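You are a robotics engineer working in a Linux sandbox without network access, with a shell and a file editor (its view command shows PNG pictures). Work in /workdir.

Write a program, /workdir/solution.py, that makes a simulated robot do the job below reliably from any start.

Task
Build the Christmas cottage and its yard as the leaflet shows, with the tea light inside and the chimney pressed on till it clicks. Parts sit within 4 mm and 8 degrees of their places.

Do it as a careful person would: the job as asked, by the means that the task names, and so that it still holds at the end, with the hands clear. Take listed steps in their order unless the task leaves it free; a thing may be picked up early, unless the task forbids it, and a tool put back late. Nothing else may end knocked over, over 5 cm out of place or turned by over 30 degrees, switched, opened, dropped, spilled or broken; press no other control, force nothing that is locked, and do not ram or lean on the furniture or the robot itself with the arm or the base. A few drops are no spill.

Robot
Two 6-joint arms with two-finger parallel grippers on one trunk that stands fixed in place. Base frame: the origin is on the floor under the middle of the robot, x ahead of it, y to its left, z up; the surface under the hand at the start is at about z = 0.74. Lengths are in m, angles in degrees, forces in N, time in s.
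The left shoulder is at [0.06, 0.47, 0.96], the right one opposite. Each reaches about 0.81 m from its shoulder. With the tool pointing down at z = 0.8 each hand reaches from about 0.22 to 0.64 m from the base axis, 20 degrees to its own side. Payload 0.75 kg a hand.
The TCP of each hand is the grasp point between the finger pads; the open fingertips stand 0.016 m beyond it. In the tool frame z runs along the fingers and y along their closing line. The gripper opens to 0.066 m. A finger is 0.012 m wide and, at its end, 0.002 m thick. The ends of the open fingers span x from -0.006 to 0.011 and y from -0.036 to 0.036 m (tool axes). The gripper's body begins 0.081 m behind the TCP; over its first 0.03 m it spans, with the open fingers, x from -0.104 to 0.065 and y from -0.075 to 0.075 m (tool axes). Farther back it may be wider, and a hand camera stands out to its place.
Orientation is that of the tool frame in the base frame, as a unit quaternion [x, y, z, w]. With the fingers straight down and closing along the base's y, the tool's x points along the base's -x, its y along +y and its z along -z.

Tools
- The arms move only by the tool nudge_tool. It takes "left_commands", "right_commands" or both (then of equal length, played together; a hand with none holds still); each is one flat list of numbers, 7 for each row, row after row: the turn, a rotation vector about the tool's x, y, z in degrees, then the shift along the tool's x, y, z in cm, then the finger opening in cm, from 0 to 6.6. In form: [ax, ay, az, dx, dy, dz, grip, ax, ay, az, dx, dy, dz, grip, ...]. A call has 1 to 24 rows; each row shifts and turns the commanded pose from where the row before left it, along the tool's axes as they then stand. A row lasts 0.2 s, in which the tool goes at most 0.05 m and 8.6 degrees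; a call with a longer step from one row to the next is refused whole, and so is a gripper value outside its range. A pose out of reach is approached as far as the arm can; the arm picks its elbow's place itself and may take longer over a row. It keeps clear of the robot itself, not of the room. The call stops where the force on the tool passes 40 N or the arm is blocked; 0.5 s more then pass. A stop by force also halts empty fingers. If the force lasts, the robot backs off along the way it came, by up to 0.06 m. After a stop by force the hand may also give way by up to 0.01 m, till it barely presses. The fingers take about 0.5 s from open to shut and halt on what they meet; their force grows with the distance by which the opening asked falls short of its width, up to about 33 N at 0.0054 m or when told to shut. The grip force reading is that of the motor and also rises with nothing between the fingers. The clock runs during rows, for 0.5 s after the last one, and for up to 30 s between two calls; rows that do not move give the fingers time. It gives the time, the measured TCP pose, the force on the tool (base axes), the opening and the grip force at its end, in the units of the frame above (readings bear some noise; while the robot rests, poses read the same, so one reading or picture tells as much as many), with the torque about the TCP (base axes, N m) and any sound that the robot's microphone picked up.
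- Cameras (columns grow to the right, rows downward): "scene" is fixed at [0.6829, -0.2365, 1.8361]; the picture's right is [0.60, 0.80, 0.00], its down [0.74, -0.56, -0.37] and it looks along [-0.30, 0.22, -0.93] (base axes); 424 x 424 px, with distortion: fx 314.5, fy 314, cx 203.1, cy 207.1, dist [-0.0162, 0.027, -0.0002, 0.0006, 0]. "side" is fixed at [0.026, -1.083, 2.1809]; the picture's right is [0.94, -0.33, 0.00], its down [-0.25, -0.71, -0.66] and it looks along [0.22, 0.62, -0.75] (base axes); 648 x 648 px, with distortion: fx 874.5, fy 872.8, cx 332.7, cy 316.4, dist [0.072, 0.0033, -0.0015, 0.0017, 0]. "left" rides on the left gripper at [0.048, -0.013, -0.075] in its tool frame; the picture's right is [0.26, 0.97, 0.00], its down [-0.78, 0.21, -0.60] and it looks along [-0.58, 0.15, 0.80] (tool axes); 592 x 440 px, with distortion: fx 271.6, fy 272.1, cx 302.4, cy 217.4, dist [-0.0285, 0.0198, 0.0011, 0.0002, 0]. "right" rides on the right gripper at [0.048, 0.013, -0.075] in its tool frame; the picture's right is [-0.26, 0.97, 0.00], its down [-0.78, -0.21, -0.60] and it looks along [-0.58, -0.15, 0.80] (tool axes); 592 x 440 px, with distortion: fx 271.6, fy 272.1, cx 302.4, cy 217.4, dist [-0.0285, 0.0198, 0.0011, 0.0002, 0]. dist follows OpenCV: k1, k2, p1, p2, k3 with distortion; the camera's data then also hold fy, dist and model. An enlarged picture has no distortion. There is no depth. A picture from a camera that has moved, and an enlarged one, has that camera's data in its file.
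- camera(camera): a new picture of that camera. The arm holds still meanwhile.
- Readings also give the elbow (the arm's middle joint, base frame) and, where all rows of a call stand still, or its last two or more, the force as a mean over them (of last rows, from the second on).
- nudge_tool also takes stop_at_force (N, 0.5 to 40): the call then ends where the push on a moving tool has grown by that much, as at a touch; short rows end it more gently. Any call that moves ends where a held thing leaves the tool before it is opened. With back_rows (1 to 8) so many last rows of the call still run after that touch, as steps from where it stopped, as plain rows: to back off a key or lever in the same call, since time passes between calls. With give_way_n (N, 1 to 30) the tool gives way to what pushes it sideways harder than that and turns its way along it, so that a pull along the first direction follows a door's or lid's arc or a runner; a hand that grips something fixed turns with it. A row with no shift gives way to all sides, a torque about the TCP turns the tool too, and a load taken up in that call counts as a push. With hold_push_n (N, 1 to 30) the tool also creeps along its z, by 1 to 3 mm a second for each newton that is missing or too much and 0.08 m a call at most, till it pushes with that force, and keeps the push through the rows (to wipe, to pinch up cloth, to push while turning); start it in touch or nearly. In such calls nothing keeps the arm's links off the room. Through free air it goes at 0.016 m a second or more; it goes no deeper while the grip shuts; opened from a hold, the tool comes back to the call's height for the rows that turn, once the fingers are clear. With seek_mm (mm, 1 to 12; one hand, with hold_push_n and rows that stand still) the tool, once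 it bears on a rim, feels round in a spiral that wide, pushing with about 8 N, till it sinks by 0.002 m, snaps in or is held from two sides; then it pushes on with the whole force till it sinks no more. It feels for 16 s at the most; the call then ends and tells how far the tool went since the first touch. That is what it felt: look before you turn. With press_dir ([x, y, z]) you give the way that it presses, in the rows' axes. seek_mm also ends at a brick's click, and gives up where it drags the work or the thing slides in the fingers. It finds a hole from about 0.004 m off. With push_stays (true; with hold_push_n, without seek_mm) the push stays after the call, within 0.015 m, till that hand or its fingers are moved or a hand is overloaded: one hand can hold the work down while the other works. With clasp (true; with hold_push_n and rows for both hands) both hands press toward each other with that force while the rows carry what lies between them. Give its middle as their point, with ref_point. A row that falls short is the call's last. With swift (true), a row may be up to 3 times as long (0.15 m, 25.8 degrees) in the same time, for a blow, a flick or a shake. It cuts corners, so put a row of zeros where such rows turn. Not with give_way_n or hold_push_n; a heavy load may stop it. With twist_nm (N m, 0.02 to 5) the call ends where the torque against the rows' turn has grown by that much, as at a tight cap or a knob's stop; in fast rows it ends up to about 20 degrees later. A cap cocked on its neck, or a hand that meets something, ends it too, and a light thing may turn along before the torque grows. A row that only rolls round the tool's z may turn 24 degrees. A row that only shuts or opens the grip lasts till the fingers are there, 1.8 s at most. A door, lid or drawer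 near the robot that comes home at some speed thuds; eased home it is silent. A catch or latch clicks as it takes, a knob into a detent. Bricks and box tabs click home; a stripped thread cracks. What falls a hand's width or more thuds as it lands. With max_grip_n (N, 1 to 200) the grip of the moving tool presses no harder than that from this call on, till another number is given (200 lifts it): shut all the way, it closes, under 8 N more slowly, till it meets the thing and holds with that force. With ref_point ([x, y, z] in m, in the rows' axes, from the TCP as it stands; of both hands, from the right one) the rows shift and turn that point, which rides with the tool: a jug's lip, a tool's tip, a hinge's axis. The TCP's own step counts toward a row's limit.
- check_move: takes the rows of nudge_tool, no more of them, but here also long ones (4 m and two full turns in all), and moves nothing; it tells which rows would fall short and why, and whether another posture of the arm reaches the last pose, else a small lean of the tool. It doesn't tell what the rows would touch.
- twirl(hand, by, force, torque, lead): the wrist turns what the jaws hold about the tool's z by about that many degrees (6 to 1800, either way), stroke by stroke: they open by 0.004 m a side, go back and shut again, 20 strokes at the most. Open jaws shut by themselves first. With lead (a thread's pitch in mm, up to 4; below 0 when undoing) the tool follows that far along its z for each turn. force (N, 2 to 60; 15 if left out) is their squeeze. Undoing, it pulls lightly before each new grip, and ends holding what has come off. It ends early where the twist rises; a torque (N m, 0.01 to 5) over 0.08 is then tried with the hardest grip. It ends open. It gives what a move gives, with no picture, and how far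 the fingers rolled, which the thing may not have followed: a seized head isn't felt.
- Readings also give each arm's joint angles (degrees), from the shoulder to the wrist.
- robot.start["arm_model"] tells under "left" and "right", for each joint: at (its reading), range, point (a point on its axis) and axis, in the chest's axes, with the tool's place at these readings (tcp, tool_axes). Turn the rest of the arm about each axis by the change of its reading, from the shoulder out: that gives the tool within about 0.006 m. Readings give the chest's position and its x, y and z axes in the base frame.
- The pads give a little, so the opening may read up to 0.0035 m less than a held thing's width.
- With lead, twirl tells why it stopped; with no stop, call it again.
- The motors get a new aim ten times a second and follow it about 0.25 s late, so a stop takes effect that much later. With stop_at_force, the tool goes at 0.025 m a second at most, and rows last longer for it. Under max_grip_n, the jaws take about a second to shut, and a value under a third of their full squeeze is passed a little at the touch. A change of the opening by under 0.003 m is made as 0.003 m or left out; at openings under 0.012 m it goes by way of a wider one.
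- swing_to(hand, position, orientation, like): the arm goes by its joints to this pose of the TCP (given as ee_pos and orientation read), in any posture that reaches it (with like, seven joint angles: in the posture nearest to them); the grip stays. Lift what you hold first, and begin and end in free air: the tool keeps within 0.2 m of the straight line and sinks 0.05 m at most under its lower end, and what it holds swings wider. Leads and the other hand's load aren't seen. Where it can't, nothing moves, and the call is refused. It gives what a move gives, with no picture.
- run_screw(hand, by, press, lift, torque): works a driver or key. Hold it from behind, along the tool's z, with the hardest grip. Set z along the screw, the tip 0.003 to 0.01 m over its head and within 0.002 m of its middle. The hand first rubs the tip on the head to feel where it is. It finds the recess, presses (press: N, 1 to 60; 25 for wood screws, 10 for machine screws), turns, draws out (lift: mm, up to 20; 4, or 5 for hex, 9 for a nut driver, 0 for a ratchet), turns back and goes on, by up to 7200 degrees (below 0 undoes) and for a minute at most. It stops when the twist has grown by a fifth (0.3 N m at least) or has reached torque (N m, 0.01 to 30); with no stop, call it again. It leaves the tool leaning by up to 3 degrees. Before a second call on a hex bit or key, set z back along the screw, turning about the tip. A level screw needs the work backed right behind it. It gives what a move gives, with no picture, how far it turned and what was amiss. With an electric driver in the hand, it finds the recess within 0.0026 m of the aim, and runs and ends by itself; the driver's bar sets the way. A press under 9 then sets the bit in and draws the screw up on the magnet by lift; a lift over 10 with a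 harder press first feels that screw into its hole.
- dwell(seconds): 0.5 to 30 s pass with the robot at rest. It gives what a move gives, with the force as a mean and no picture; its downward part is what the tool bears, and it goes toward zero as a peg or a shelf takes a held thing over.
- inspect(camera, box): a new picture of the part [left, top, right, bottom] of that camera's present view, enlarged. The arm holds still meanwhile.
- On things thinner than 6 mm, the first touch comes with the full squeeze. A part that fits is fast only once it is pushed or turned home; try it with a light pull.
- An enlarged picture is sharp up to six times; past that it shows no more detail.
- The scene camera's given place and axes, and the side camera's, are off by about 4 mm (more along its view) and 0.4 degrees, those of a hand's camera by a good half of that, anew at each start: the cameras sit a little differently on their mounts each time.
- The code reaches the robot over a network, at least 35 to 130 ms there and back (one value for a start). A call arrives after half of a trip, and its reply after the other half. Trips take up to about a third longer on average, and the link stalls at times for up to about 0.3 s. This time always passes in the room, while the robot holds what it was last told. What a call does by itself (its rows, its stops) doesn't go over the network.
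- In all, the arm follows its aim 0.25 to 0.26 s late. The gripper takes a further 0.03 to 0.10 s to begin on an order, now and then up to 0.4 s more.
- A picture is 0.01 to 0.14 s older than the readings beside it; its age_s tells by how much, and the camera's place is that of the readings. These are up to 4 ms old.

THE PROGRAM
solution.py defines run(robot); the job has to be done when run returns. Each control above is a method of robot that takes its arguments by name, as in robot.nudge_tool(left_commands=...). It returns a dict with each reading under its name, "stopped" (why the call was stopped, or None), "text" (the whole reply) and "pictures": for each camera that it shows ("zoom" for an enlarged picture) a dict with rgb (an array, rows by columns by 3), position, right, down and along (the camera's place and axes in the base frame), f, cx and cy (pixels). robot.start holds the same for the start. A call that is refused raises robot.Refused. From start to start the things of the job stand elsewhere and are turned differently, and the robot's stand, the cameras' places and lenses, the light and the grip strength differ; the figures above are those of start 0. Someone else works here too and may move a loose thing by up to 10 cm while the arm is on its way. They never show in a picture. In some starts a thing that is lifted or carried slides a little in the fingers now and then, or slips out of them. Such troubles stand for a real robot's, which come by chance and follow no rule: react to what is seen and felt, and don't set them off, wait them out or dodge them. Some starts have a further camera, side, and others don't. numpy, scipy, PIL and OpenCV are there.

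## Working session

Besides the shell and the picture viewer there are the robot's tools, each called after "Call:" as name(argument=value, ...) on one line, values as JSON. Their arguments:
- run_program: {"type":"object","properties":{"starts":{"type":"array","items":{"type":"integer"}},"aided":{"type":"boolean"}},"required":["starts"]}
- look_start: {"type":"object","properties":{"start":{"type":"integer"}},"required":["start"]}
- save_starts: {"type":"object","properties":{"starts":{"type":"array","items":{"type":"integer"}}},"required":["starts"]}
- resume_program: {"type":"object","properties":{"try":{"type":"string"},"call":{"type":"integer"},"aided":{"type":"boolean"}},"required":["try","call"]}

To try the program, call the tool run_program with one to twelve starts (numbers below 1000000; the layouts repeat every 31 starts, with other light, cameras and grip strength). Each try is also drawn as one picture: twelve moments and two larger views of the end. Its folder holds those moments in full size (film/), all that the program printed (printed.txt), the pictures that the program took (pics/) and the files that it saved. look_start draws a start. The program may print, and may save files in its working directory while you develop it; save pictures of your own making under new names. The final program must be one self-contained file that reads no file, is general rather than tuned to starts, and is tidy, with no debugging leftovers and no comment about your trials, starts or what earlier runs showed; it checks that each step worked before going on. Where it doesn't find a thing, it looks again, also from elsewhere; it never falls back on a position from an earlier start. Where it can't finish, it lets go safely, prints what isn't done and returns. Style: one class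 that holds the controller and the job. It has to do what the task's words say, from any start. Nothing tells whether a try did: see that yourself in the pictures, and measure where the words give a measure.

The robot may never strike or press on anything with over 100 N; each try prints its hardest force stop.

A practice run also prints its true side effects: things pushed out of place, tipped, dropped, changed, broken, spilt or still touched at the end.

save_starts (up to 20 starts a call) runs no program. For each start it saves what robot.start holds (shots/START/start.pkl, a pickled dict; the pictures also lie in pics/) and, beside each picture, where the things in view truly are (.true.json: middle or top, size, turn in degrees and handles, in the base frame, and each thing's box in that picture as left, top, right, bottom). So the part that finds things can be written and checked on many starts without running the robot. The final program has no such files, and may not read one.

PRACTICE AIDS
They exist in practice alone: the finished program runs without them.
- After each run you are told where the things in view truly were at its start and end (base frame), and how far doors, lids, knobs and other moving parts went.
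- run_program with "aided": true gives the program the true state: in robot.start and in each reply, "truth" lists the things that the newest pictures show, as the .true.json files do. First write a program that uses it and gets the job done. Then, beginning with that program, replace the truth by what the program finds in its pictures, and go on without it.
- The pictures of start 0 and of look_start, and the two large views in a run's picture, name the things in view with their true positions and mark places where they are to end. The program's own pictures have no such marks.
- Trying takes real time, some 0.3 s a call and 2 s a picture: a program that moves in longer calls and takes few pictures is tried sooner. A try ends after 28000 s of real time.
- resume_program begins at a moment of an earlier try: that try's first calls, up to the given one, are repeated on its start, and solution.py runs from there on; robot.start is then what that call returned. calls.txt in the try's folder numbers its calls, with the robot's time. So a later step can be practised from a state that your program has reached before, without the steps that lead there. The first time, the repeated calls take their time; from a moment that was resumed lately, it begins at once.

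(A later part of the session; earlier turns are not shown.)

Call:
run_program(starts=[78,80,83,84,85,86,88,153])

```text
start 78: the program ran to its end; ended at 1436 s after 889 calls; force stops 0; side effects: none; picture: runs/044_start78/film.png
truly, at the start (base frame, m): snowy yard base middle [0.434, 0.014, 0.752], turned -91.0 degrees; grooved corner post middle [0.323, 0.444, 0.785], turned -98.0 degrees; grooved corner post middle [0.315, 0.378, 0.785], turned -98.0 degrees; grooved corner post middle [0.306, 0.313, 0.785], turned -98.0 degrees; grooved corner post middle [0.297, 0.247, 0.785], turned -98.0 degrees; door wall middle [0.378, 0.401, 0.793], turned -98.0 degrees; window wall middle [0.361, 0.272, 0.793], turned -98.0 degrees; gable wall middle [0.44, 0.413, 0.812], turned -98.0 degrees; gable wall middle [0.515, 0.403, 0.812], turned -98.0 degrees; battery tea light middle [0.515, -0.285, 0.776], turned 8.0 degrees; cottage roof middle [0.493, 0.241, 0.794], turned 98.0 degrees; picket fence middle [0.315, -0.365, 0.77], turned -90.0 degrees; picket fence middle [0.37, -0.365, 0.77], turned -90.0 degrees; green brush tree middle [0.572, -0.361, 0.798], turned -76.0 degrees; pink brush tree middle [0.561, -0.505, 0.753], turned -124.0 degrees; red brush tree middle [0.495, -0.437, 0.788], turned 111.0 degrees
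truly, at the end (base frame, m): snowy yard base middle [0.37, 0.021, 0.752], turned -91.0 degrees; grooved corner post middle [0.443, 0.072, 0.787], turned 179.0 degrees; grooved corner post middle [0.44, -0.034, 0.788], turned 89.0 degrees; grooved corner post middle [0.366, -0.032, 0.788], turned -2.0 degrees; grooved corner post middle [0.369, 0.074, 0.787], turned -92.0 degrees; door wall middle [0.368, 0.022, 0.795], turned 89.0 degrees; window wall middle [0.442, 0.02, 0.795], turned -91.0 degrees; gable wall middle [0.403, -0.034, 0.814], turned -2.0 degrees; gable wall middle [0.406, 0.074, 0.814], turned 178.0 degrees; battery tea light middle [0.405, 0.021, 0.778], turned -150.0 degrees; cottage roof middle [0.404, 0.022, 0.859], turned -92.0 degrees; picket fence middle [0.282, -0.034, 0.772], turned 89.0 degrees; picket fence middle [0.285, 0.082, 0.772], turned 88.0 degrees; green brush tree middle [0.435, 0.123, 0.806], turned 86.0 degrees; pink brush tree middle [0.352, 0.122, 0.788], turned -119.0 degrees; red brush tree middle [0.422, -0.083, 0.796], turned 141.0 degrees
The cottage and its yard are built.

start 80: the program ran to its end; ended at 1579 s after 941 calls; force stops 0; side effects: none; picture: runs/044_start80/film.png
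truly, at the start (base frame, m): snowy yard base middle [0.418, -0.021, 0.752], turned -93.0 degrees; grooved corner post middle [0.361, 0.434, 0.785], turned -81.0 degrees; grooved corner post middle [0.372, 0.369, 0.785], turned -81.0 degrees; grooved corner post middle [0.383, 0.304, 0.785], turned -81.0 degrees; grooved corner post middle [0.393, 0.239, 0.785], turned -81.0 degrees; door wall middle [0.426, 0.409, 0.793], turned -81.0 degrees; window wall middle [0.447, 0.281, 0.793], turned -81.0 degrees; gable wall middle [0.482, 0.439, 0.812], turned -81.0 degrees; gable wall middle [0.556, 0.451, 0.812], turned -81.0 degrees; battery tea light middle [0.319, -0.218, 0.776], turned 17.0 degrees; cottage roof middle [0.57, 0.324, 0.794], turned 98.0 degrees; picket fence middle [0.359, -0.412, 0.77], turned -84.0 degrees; picket fence middle [0.414, -0.406, 0.77], turned -84.0 degrees; green brush tree middle [0.541, -0.227, 0.804], turned -84.0 degrees; pink brush tree middle [0.55, -0.312, 0.786], turned -84.0 degrees; red brush tree middle [0.698, -0.403, 0.754], turned 105.0 degrees
truly, at the end (base frame, m): snowy yard base middle [0.386, 0.017, 0.752], turned -91.0 degrees; grooved corner post middle [0.459, 0.069, 0.788], turned 179.0 degrees; grooved corner post middle [0.457, -0.037, 0.788], turned 90.0 degrees; grooved corner post middle [0.383, -0.036, 0.788], turned -1.0 degrees; grooved corner post middle [0.385, 0.07, 0.787], turned -91.0 degrees; door wall middle [0.384, 0.018, 0.795], turned 89.0 degrees; gable wall middle [0.42, -0.037, 0.814], turned 179.0 degrees; gable wall middle [0.422, 0.07, 0.814], turned 179.0 degrees; battery tea light middle [0.42, 0.018, 0.778], turned -103.0 degrees; cottage roof middle [0.421, 0.019, 0.859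], turned 89.0 degrees; picket fence middle [0.299, -0.039, 0.772], turned 89.0 degrees; picket fence middle [0.301, 0.076, 0.772], turned 89.0 degrees; green brush tree middle [0.449, 0.119, 0.806], turned 26.0 degrees; pink brush tree middle [0.368, 0.117, 0.788], turned 39.0 degrees; red brush tree middle [0.439, -0.087, 0.796], turned 60.0 degrees; little lamp post middle [0.338, 0.053, 0.796], turned 44.0 degrees
The cottage and its yard are built.

start 83: the program ran to its end; ended at 1552 s after 941 calls; force stops 0; side effects: none; picture: runs/044_start83/film.png
truly, at the start (base frame, m): snowy yard base middle [0.442, 0.006, 0.752], turned -89.0 degrees; grooved corner post middle [0.337, 0.403, 0.785], turned -84.0 degrees; grooved corner post middle [0.343, 0.337, 0.785], turned -84.0 degrees; grooved corner post middle [0.349, 0.271, 0.785], turned -84.0 degrees; grooved corner post middle [0.356, 0.206, 0.785], turned -84.0 degrees; door wall middle [0.4, 0.374, 0.793], turned -84.0 degrees; window wall middle [0.412, 0.244, 0.793], turned -84.0 degrees; gable wall middle [0.457, 0.399, 0.812], turned -84.0 degrees; gable wall middle [0.532, 0.407, 0.812], turned -84.0 degrees; battery tea light middle [0.423, -0.241, 0.776], turned -19.0 degrees; cottage roof middle [0.575, 0.251, 0.785], turned 89.0 degrees; picket fence middle [0.39, -0.367, 0.77], turned -86.0 degrees; picket fence middle [0.445, -0.363, 0.77], turned -86.0 degrees; green brush tree middle [0.59, -0.358, 0.804], turned 132.0 degrees; pink brush tree middle [0.572, -0.427, 0.78], turned 98.0 degrees; red brush tree middle [0.511, -0.517, 0.754], turned -163.0 degrees
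truly, at the end (base frame, m): snowy yard base middle [0.37, 0.019, 0.752], turned -89.0 degrees; grooved corner post middle [0.44, 0.073, 0.788], turned -179.0 degrees; grooved corner post middle [0.443, -0.033, 0.788], turned 91.0 degrees; grooved corner post middle [0.369, -0.034, 0.788], turned 1.0 degrees; grooved corner post middle [0.367, 0.072, 0.787], turned -89.0 degrees; door wall middle [0.367, 0.019, 0.795], turned 91.0 degrees; window wall middle [0.442, 0.021, 0.795], turned 92.0 degrees; gable wall middle [0.407, -0.034, 0.814], turned -179.0 degrees; gable wall middle [0.404, 0.073, 0.814], turned -179.0 degrees; battery tea light middle [0.404, 0.02, 0.778], turned 97.0 degrees; cottage roof middle [0.405, 0.02, 0.859], turned 92.0 degrees; picket fence middle [0.285, -0.041, 0.772], turned 91.0 degrees; picket fence middle [0.283, 0.075, 0.772], turned 91.0 degrees; green brush tree middle [0.43, 0.123, 0.806], turned 93.0 degrees; pink brush tree middle [0.348, 0.118, 0.788], turned -83.0 degrees; red brush tree middle [0.427, -0.083, 0.796], turned -36.0 degrees
The cottage and its yard are built.

start 84: the program ran to its end; ended at 1586 s after 948 calls; force stops 0; side effects: none; picture: runs/044_start84/film.png
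truly, at the start (base frame, m): snowy yard base middle [0.5, 0.016, 0.752], turned -89.0 degrees; grooved corner post middle [0.386, 0.451, 0.785], turned -90.0 degrees; grooved corner post middle [0.386, 0.385, 0.785], turned -90.0 degrees; grooved corner post middle [0.387, 0.319, 0.785], turned -90.0 degrees; grooved corner post middle [0.387, 0.253, 0.785], turned -90.0 degrees; door wall middle [0.446, 0.416, 0.793], turned -90.0 degrees; window wall middle [0.447, 0.286, 0.793], turned -90.0 degrees; gable wall middle [0.506, 0.437, 0.812], turned -90.0 degrees; gable wall middle [0.581, 0.437, 0.812], turned -90.0 degrees; battery tea light middle [0.589, -0.327, 0.776], turned 3.0 degrees; cottage roof middle [0.592, 0.275, 0.794], turned -162.0 degrees; picket fence middle [0.445, -0.362, 0.77], turned -92.0 degrees; picket fence middle [0.5, -0.364, 0.77], turned -92.0 degrees; green brush tree middle [0.65, -0.203, 0.804], turned -92.0 degrees; pink brush tree middle [0.331, -0.318, 0.753], turned -90.0 degrees; red brush tree middle [0.643, -0.522, 0.754], turned -135.0 degrees
truly, at the end (base frame, m): snowy yard base middle [0.4, 0.041, 0.752], turned -89.0 degrees; grooved corner post middle [0.471, 0.095, 0.787], turned -179.0 degrees; grooved corner post middle [0.473, -0.011, 0.787], turned 91.0 degrees; grooved corner post middle [0.399, -0.012, 0.787], turned 1.0 degrees; grooved corner post middle [0.397, 0.094, 0.787], turned -89.0 degrees; door wall middle [0.398, 0.041, 0.795], turned 91.0 degrees; window wall middle [0.472, 0.043, 0.795], turned 91.0 degrees; gable wall middle [0.436, -0.011, 0.814], turned -179.0 degrees; gable wall middle [0.433, 0.094, 0.814], turned -179.0 degrees; battery tea light middle [0.435, 0.042, 0.778],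 turned -18.0 degrees; cottage roof middle [0.434, 0.041, 0.859], turned 92.0 degrees; picket fence middle [0.315, -0.019, 0.772], turned 91.0 degrees; picket fence middle [0.312, 0.097, 0.772], turned 91.0 degrees; green brush tree middle [0.46, 0.145, 0.806], turned -88.0 degrees; pink brush tree middle [0.378, 0.14, 0.788], turned 80.0 degrees; red brush tree middle [0.457, -0.061, 0.796], turned -69.0 degrees
The cottage and its yard are built.

start 85: the program ran to its end; ended at 1731 s after 1036 calls; force stops 0; side effects: none; picture: runs/044_start85/film.png
truly, at the start (base frame, m): snowy yard base middle [0.502, 0.008, 0.752], turned -98.0 degrees; grooved corner post middle [0.352, 0.406, 0.785], turned -81.0 degrees; grooved corner post middle [0.362, 0.34, 0.785], turned -81.0 degrees; grooved corner post middle [0.373, 0.275, 0.785], turned -81.0 degrees; grooved corner post middle [0.383, 0.21, 0.785], turned -81.0 degrees; door wall middle [0.417, 0.38, 0.793], turned -81.0 degrees; window wall middle [0.437, 0.252, 0.793], turned -81.0 degrees; gable wall middle [0.473, 0.409, 0.812], turned -81.0 degrees; gable wall middle [0.547, 0.42, 0.812], turned -81.0 degrees; battery tea light middle [0.385, -0.218, 0.776], turned -173.0 degrees; cottage roof middle [0.565, 0.272, 0.794], turned -177.0 degrees; picket fence middle [0.402, -0.421, 0.77], turned -74.0 degrees; picket fence middle [0.455, -0.406, 0.77], turned -74.0 degrees; green brush tree middle [0.549, -0.208, 0.804], turned -74.0 degrees; pink brush tree middle [0.572, -0.29, 0.786], turned -74.0 degrees; red brush tree middle [0.615, -0.511, 0.754], turned 6.0 degrees
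truly, at the end (base frame, m): snowy yard base middle [0.37, 0.026, 0.752], turned -98.0 degrees; grooved corner post middle [0.449, 0.068, 0.787], turned 172.0 degrees; grooved corner post middle [0.435, -0.037, 0.787], turned 82.0 degrees; grooved corner post middle [0.361, -0.027, 0.787], turned -8.0 degrees; grooved corner post middle [0.376, 0.078, 0.787], turned -98.0 degrees; door wall middle [0.369, 0.025, 0.795], turned 82.0 degrees; window wall middle [0.442, 0.015, 0.795], turned -98.0 degrees; gable wall middle [0.398, -0.032, 0.814], turned 172.0 degrees; gable wall middle [0.412, 0.073, 0.814], turned 173.0 degrees; battery tea light middle [0.405, 0.022, 0.778], turned -23.0 degrees; cottage roof middle [0.405, 0.019, 0.859], turned 83.0 degrees; picket fence middle [0.277, -0.02, 0.772], turned -98.0 degrees; picket fence middle [0.293, 0.094, 0.772], turned -98.0 degrees; green brush tree middle [0.446, 0.119, 0.806], turned 36.0 degrees; pink brush tree middle [0.364, 0.127, 0.788], turned 100.0 degrees; red brush tree middle [0.411, -0.084, 0.796], turned 135.0 degrees
The cottage and its yard are built.

start 86: the program ran to its end; ended at 1555 s after 934 calls; force stops 0; side effects: none; picture: runs/044_start86/film.png
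truly, at the start (base frame, m): snowy yard base middle [0.496, 0.016, 0.752], turned -91.0 degrees; grooved corner post middle [0.344, 0.442, 0.785], turned -96.0 degrees; grooved corner post middle [0.337, 0.376, 0.785], turned -96.0 degrees; grooved corner post middle [0.331, 0.311, 0.785], turned -96.0 degrees; grooved corner post middle [0.324, 0.245, 0.785], turned -96.0 degrees; door wall middle [0.4, 0.401, 0.793], turned -96.0 degrees; window wall middle [0.387, 0.272, 0.793], turned -96.0 degrees; gable wall middle [0.462, 0.415, 0.812], turned -96.0 degrees; gable wall middle [0.536, 0.408, 0.812], turned -96.0 degrees; battery tea light middle [0.374, -0.254, 0.776], turned -97.0 degrees; cottage roof middle [0.523, 0.254, 0.794], turned 33.0 degrees; picket fence middle [0.383, -0.344, 0.77], turned -94.0 degrees; picket fence middle [0.438, -0.348, 0.77], turned -94.0 degrees; green brush tree middle [0.594, -0.193, 0.804], turned -94.0 degrees; pink brush tree middle [0.588, -0.278, 0.786], turned -94.0 degrees; red brush tree middle [0.6, -0.43, 0.788], turned -59.0 degrees
truly, at the end (base frame, m): snowy yard base middle [0.372, 0.016, 0.752], turned -90.0 degrees; grooved corner post middle [0.444, 0.069, 0.788], turned -180.0 degrees; grooved corner post middle [0.444, -0.037, 0.788], turned 91.0 degrees; grooved corner post middle [0.37, -0.037, 0.788], turned 0.0 degrees; grooved corner post middle [0.37, 0.069, 0.787], turned -90.0 degrees; door wall middle [0.37, 0.017, 0.795], turned 90.0 degrees; window wall middle [0.444, 0.017, 0.795], turned 90.0 degrees; gable wall middle [0.408, -0.038, 0.814], turned 180.0 degrees; gable wall middle [0.406, 0.07, 0.814], turned -180.0 degrees; battery tea light middle [0.408, 0.016, 0.778], turned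 -179.0 degrees; cottage roof middle [0.407, 0.016, 0.859], turned 91.0 degrees; picket fence middle [0.286, -0.042, 0.772], turned 90.0 degrees; picket fence middle [0.286, 0.074, 0.772], turned 90.0 degrees; green brush tree middle [0.433, 0.119, 0.806], turned -105.0 degrees; pink brush tree middle [0.352, 0.116, 0.788], turned 84.0 degrees; red brush tree middle [0.427, -0.086, 0.796], turned -59.0 degrees
The cottage and its yard are built.

start 88: the program ran to its end; ended at 1586 s after 943 calls; force stops 0; side effects: none; picture: runs/044_start88/film.png
truly, at the start (base frame, m): snowy yard base middle [0.488, 0.052, 0.752], turned -91.0 degrees; grooved corner post middle [0.378, 0.467, 0.785], turned -98.0 degrees; grooved corner post middle [0.369, 0.402, 0.785], turned -98.0 degrees; grooved corner post middle [0.359, 0.337, 0.785], turned -98.0 degrees; grooved corner post middle [0.35, 0.271, 0.785], turned -98.0 degrees; door wall middle [0.433, 0.424, 0.793], turned -98.0 degrees; window wall middle [0.414, 0.296, 0.793], turned -98.0 degrees; gable wall middle [0.495, 0.436, 0.812], turned -98.0 degrees; gable wall middle [0.569, 0.425, 0.812], turned -98.0 degrees; battery tea light middle [0.328, -0.212, 0.776], turned -128.0 degrees; cottage roof middle [0.525, 0.293, 0.794], turned -98.0 degrees; picket fence middle [0.36, -0.365, 0.77], turned -86.0 degrees; picket fence middle [0.415, -0.361, 0.77], turned -86.0 degrees; green brush tree middle [0.689, -0.162, 0.754], turned -91.0 degrees; pink brush tree middle [0.36, -0.438, 0.78], turned -41.0 degrees; red brush tree middle [0.553, -0.501, 0.754], turned 125.0 degrees
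truly, at the end (base frame, m): snowy yard base middle [0.368, 0.043, 0.752], turned -92.0 degrees; grooved corner post middle [0.442, 0.094, 0.787], turned 179.0 degrees; grooved corner post middle [0.439, -0.012, 0.787], turned 88.0 degrees; grooved corner post middle [0.365, -0.009, 0.787], turned -1.0 degrees; grooved corner post middle [0.368, 0.096, 0.787], turned -92.0 degrees; door wall middle [0.366, 0.043, 0.795], turned -92.0 degrees; window wall middle [0.441, 0.041, 0.795], turned 88.0 degrees; gable wall middle [0.401, -0.011, 0.814], turned -1.0 degrees; gable wall middle [0.404, 0.095, 0.814], turned 178.0 degrees; battery tea light middle [0.403, 0.043, 0.778], turned 61.0 degrees; cottage roof middle [0.402, 0.043, 0.859], turned -91.0 degrees; picket fence middle [0.28, -0.012, 0.772], turned 88.0 degrees; picket fence middle [0.284, 0.103, 0.772], turned 88.0 degrees; green brush tree middle [0.433, 0.144, 0.806], turned -78.0 degrees; pink brush tree middle [0.351, 0.144, 0.788], turned 154.0 degrees; red brush tree middle [0.42, -0.061, 0.796], turned 135.0 degrees
The cottage and its yard are built.

start 153: the program ran to its end; ended at 1505 s after 934 calls; force stops 0; side effects: none; picture: runs/044_start153/film.png
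truly, at the start (base frame, m): snowy yard base middle [0.593, 0.016, 0.752], turned -83.0 degrees; grooved corner post middle [0.502, 0.459, 0.785], turned -89.0 degrees; grooved corner post middle [0.503, 0.393, 0.785], turned -89.0 degrees; grooved corner post middle [0.504, 0.327, 0.785], turned -89.0 degrees; grooved corner post middle [0.504, 0.261, 0.785], turned -89.0 degrees; door wall middle [0.563, 0.425, 0.793], turned -89.0 degrees; window wall middle [0.564, 0.295, 0.793], turned -89.0 degrees; gable wall middle [0.622, 0.445, 0.812], turned -89.0 degrees; gable wall middle [0.697, 0.446, 0.812], turned -89.0 degrees; battery tea light middle [0.627, -0.334, 0.776], turned -81.0 degrees; cottage roof middle [0.677, 0.298, 0.794], turned 108.0 degrees; picket fence middle [0.462, -0.371, 0.77], turned -94.0 degrees; picket fence middle [0.517, -0.375, 0.77], turned -94.0 degrees; green brush tree middle [0.728, -0.286, 0.798], turned -42.0 degrees; pink brush tree middle [0.795, -0.369, 0.753], turned -70.0 degrees; red brush tree middle [0.795, -0.449, 0.754], turned 95.0 degrees
truly, at the end (base frame, m): snowy yard base middle [0.458, 0.041, 0.752], turned -82.0 degrees; grooved corner post middle [0.522, 0.104, 0.788], turned -172.0 degrees; grooved corner post middle [0.537, -0.001, 0.787], turned 98.0 degrees; grooved corner post middle [0.464, -0.012, 0.787], turned 9.0 degrees; grooved corner post middle [0.448, 0.094, 0.788], turned -81.0 degrees; door wall middle [0.456, 0.04, 0.795], turned 99.0 degrees; window wall middle [0.53, 0.051, 0.795], turned -81.0 degrees; gable wall middle [0.5, -0.007, 0.814], turned -172.0 degrees; gable wall middle [0.485, 0.099, 0.814], turned 8.0 degrees; battery tea light middle [0.494, 0.046, 0.778],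 turned 149.0 degrees; cottage roof middle [0.493, 0.045, 0.859], turned 98.0 degrees; picket fence middle [0.382, -0.029, 0.772], turned 98.0 degrees; picket fence middle [0.365, 0.086, 0.772], turned 98.0 degrees; green brush tree middle [0.505, 0.152, 0.806], turned 62.0 degrees; pink brush tree middle [0.424, 0.137, 0.788], turned 52.0 degrees; red brush tree middle [0.528, -0.053, 0.796], turned 44.0 degrees
The cottage and its yard are built.
```

```bash
cd /workdir && cp solution.py bak/final_044.py && ls runs/044_start78 runs/044_start78/film | head -30 && tail -3 runs/044_start78/calls.txt | cut -c1-200 && cat dev/show && grep -il "click\|snap" runs/044_start*/calls.txt; du -sh runs/044_start78
```

```text
runs/044_start78:
calls.txt
film
film.png
pics
printed.txt
solution.py

runs/044_start78/film:
00_0s.png
01_74s.png
02_110s.png
03_149s.png
04_214s.png
05_350s.png
06_487s.png
07_748s.png
08_836s.png
09_995s.png
10_1231s.png
11_1436s.png
887 1434.1 s nudge_tool
888 1435.3 s nudge_tool
889 1436.5 s nudge_tool
#!/usr/bin/env python3
# usage: show OUT COLS HEIGHT file...
import sys,cv2,numpy as np
out,cols,h=sys.argv[1],int(sys.argv[2]),int(sys.argv[3])
ims=[cv2.imread(f) for f in sys.argv[4:]]
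ims=[cv2.resize(i,None,fx=h/i.shape[0],fy=h/i.shape[0],interpolation=cv2.INTER_AREA)[:h] for i in ims]
ims=[np.pad(i,((0,h-i.shape[0]),(0,2),(0,0))) for i in ims]
rows=[np.hstack(ims[i:i+cols]) for i in range(0,len(ims),cols)]
w=max(r.shape[1] for r in rows)
cv2.imwrite(out,np.vstack([np.pad(r,((0,2),(0,w-r.shape[1]),(0,0))) for r in rows]))
125M	runs/044_start78
```

View /workdir/runs/044_start153/film.png

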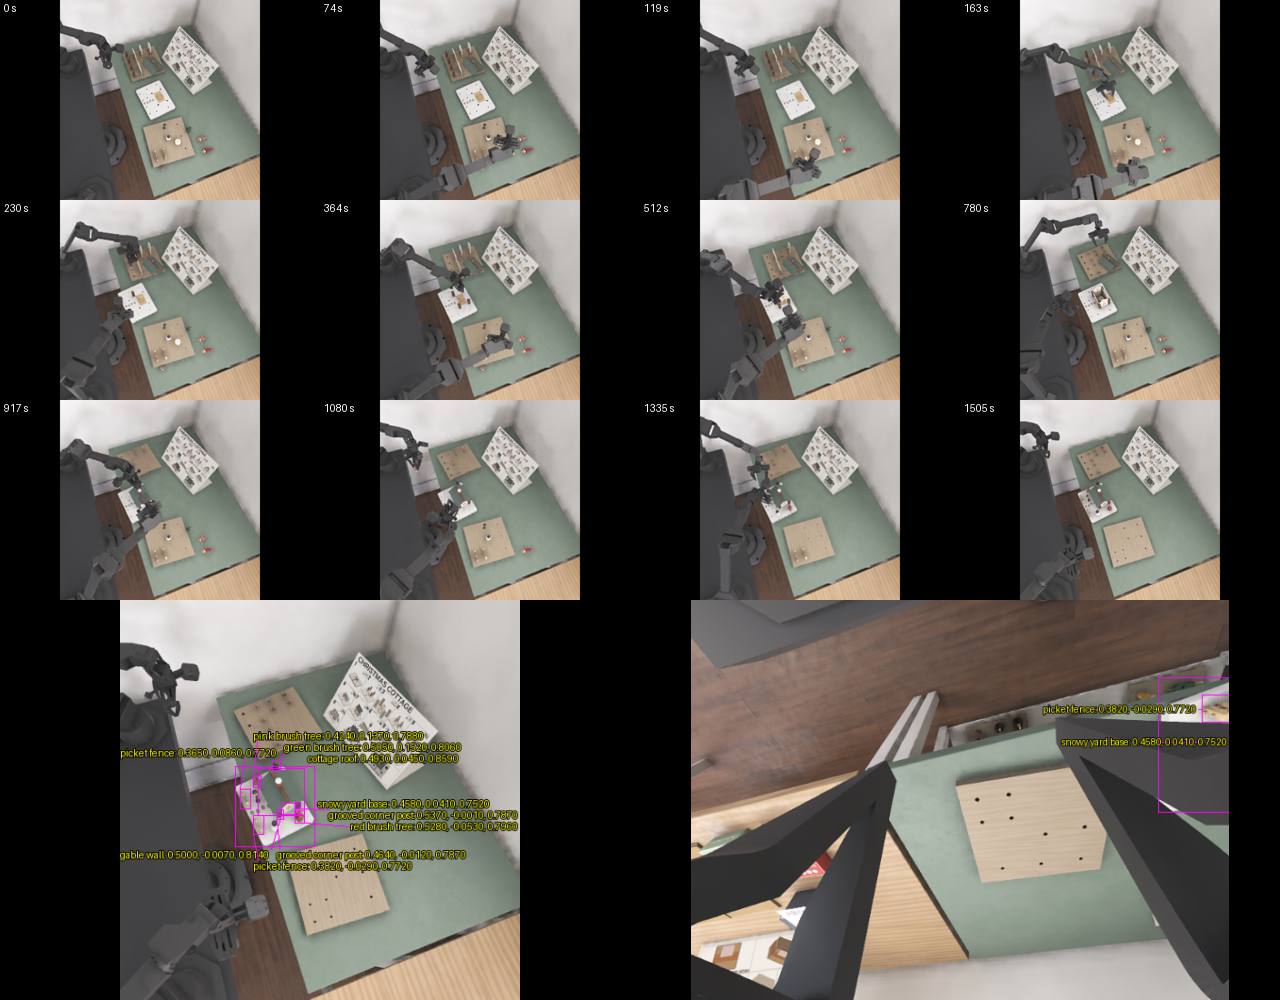

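```bash
cd /workdir && ls runs/044_start78/pics | grep png | tail -6; cat > dev/ends <<'EOF'
#!/bin/bash
# usage: ends RUN K: the K-th last enlarged picture of each try
f=""; for d in $(ls -dv /workdir/runs/$1_start*); do f="$f $(ls -v $d/pics/*zoom*.png | tail -$2 | head -1)"; done
echo $f | tr ' ' '\n' | sed 's/.*runs.//' | tr '\n' ' '; /workdir/dev/show /workdir/v/ends$2.png 3 400 $f
EOF
chmod +x dev/ends; dev/ends 044 1; dev/ends 044 2
```

```text
922_right.png
923_zoom.png
928_left.png
929_zoom.png
934_right.png
935_zoom.png
044_start78/pics/935_zoom.png 044_start80/pics/990_zoom.png 044_start83/pics/987_zoom.png 044_start84/pics/992_zoom.png 044_start85/pics/1085_zoom.png 044_start86/pics/983_zoom.png 044_start88/pics/990_zoom.png 044_start153/pics/980_zoom.png 044_start78/pics/929_zoom.png 044_start80/pics/984_zoom.png 044_start83/pics/981_zoom.png 044_start84/pics/986_zoom.png 044_start85/pics/1079_zoom.png 044_start86/pics/976_zoom.png 044_start88/pics/984_zoom.png 044_start153/pics/973_zoom.png 
```

View /workdir/v/ends1.png

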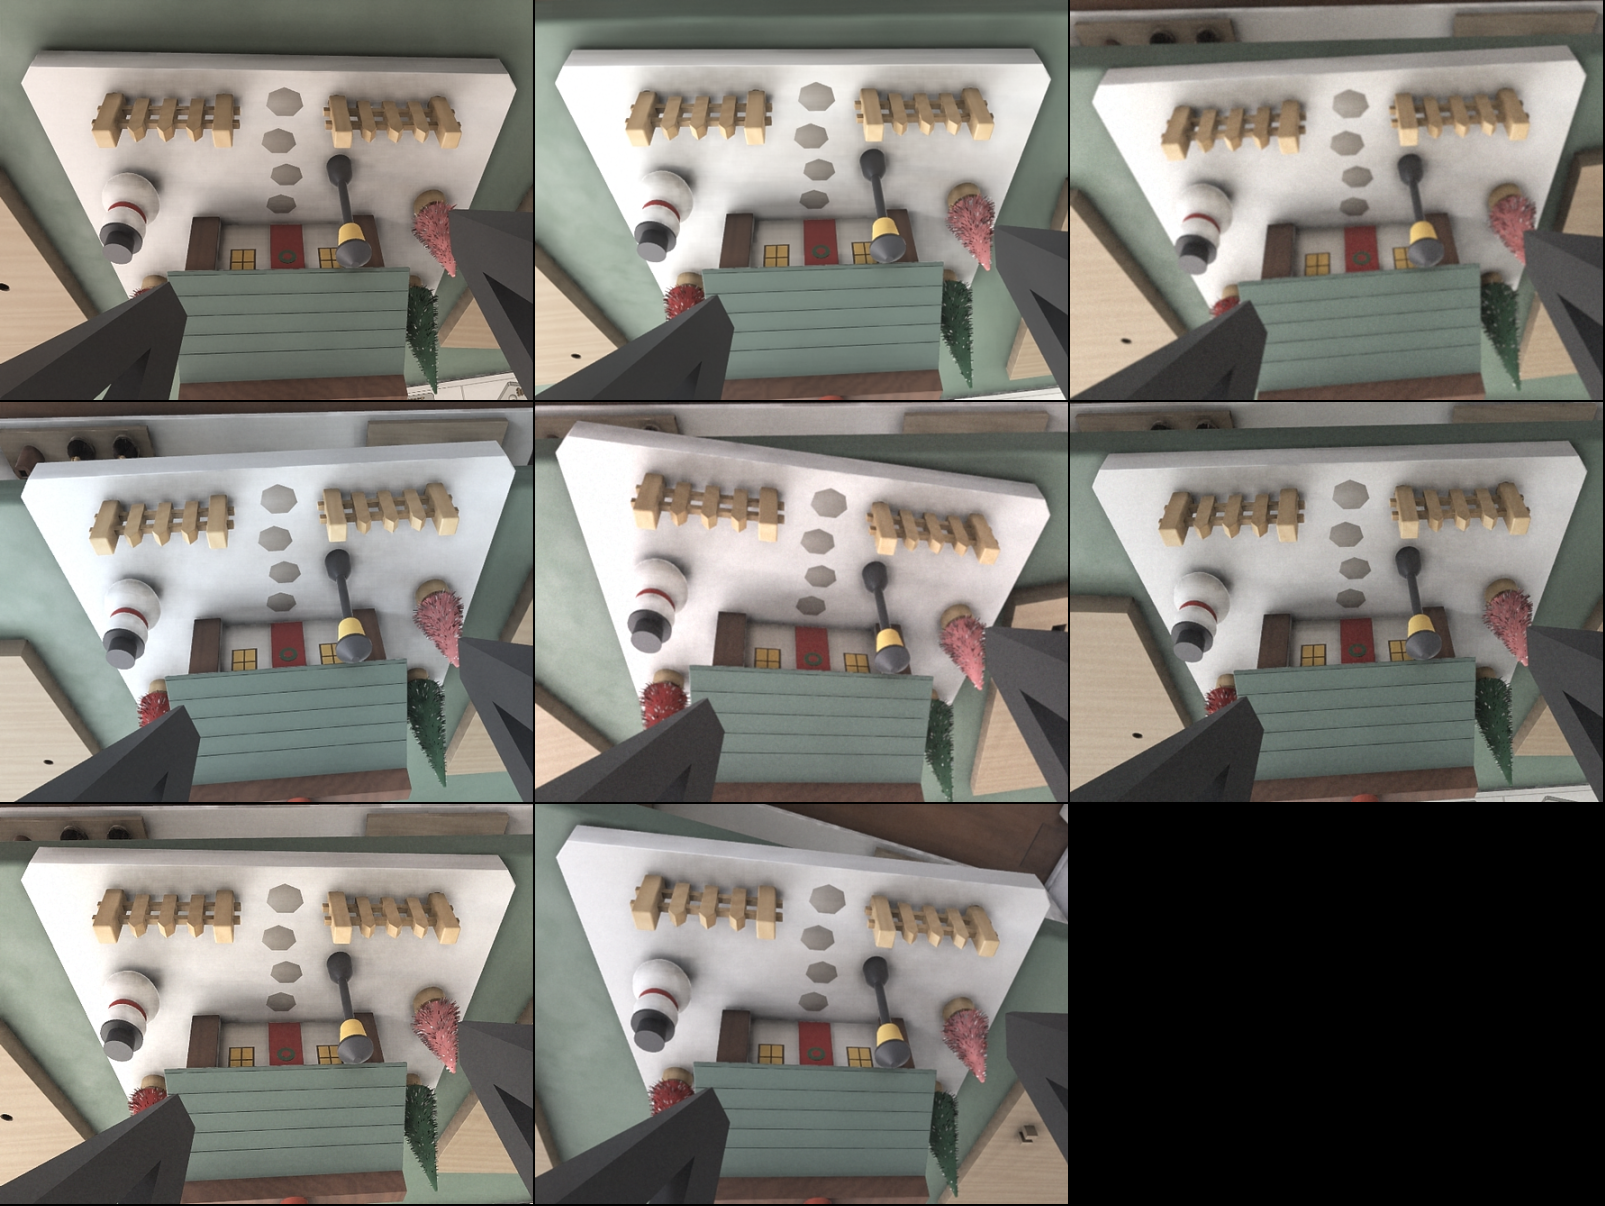

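View /workdir/v/ends2.png

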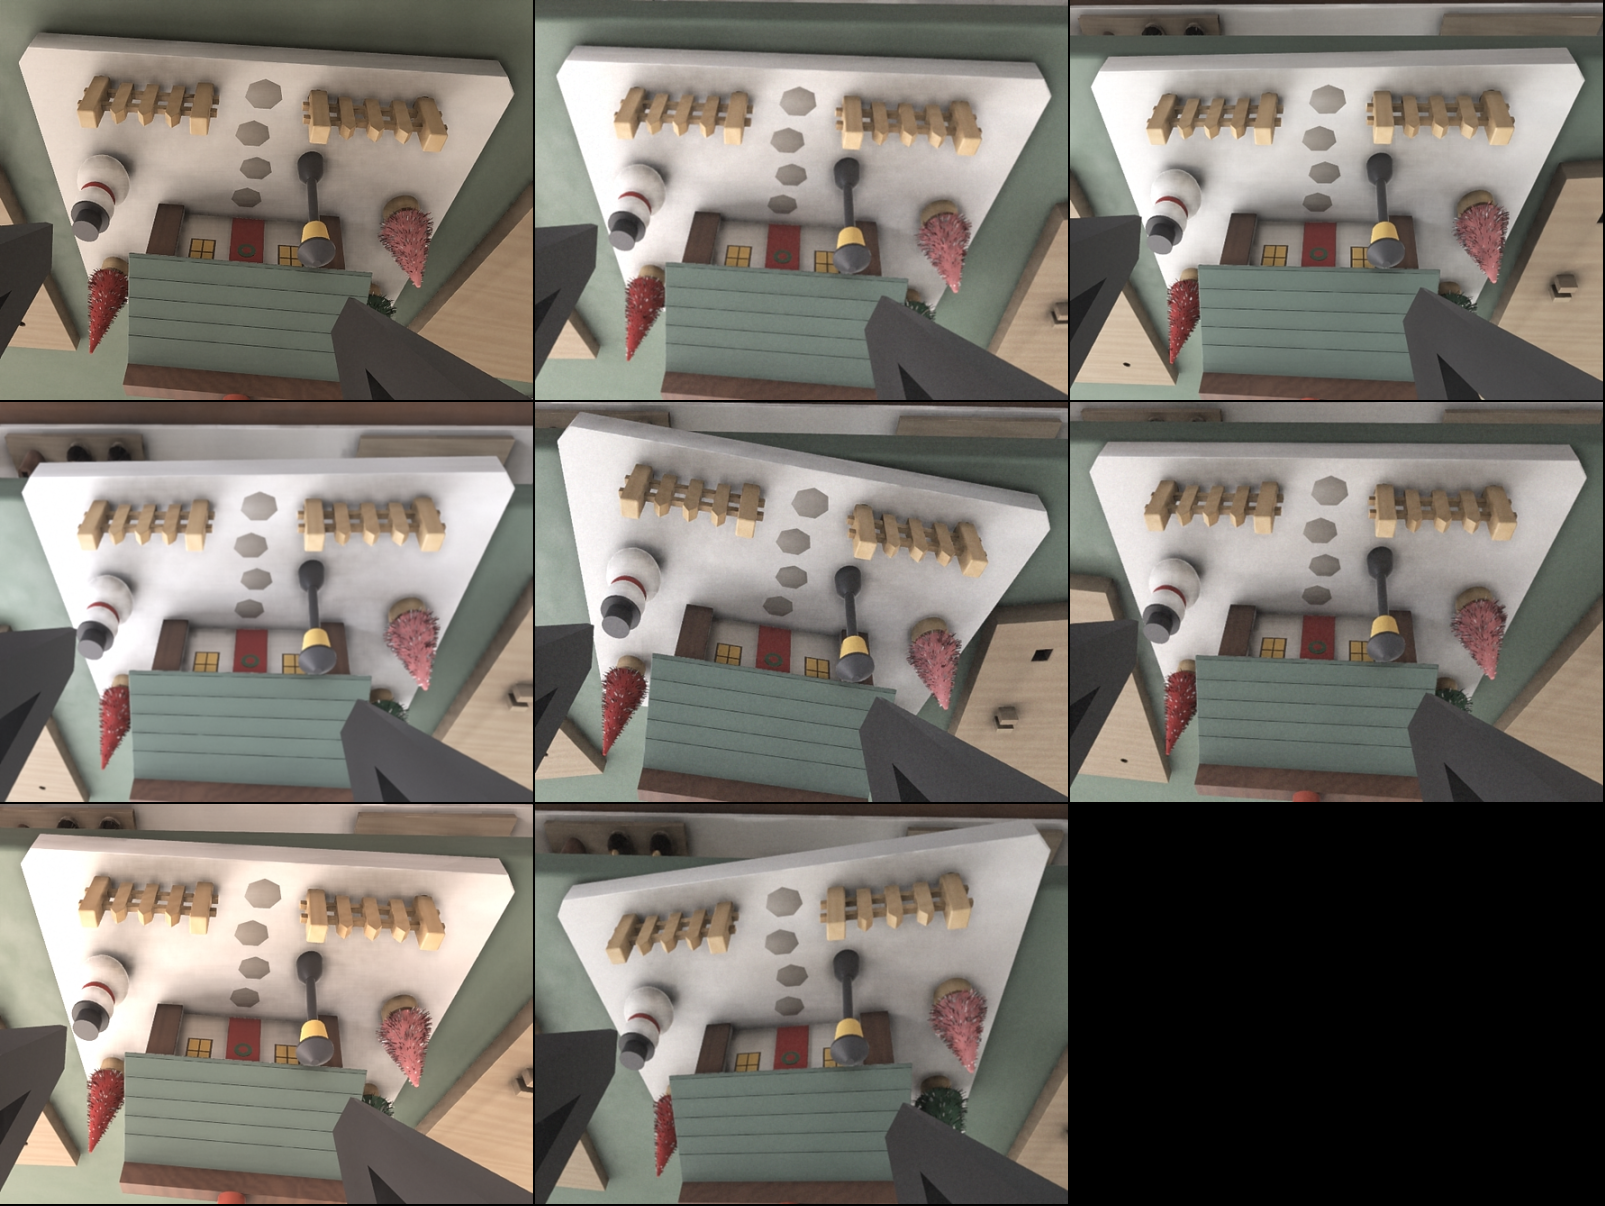

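```bash
cd /workdir && cmp solution.py runs/044_start78/solution.py && cat > dev/wide <<'EOF'
#!/usr/bin/env python3
# usage: wide RUN: the last wide picture of the left hand in each try, upright
import sys,glob,cv2,numpy as np
ims=[]
for d in sorted(glob.glob('/workdir/runs/%s_start*'%sys.argv[1]),key=lambda d:int(d.split('start')[1])):
    f=max(glob.glob(d+'/pics/*_left.png'),key=lambda f:int(f.split('/')[-1].split('_')[0]))
    im=np.ascontiguousarray(cv2.imread(f)[130:440,150:490][::-1,::-1]); cv2.putText(im,d.split('start')[1],(4,18),0,.6,(0,255,255),2); ims.append(im)
ims+=[0*ims[0]]*(-len(ims)%4)
cv2.imwrite('/workdir/v/wide.png',np.vstack([np.hstack(ims[i:i+4]) for i in range(0,len(ims),4)]))
EOF
chmod +x dev/wide; dev/wide 044
```

```text
(no output)
```

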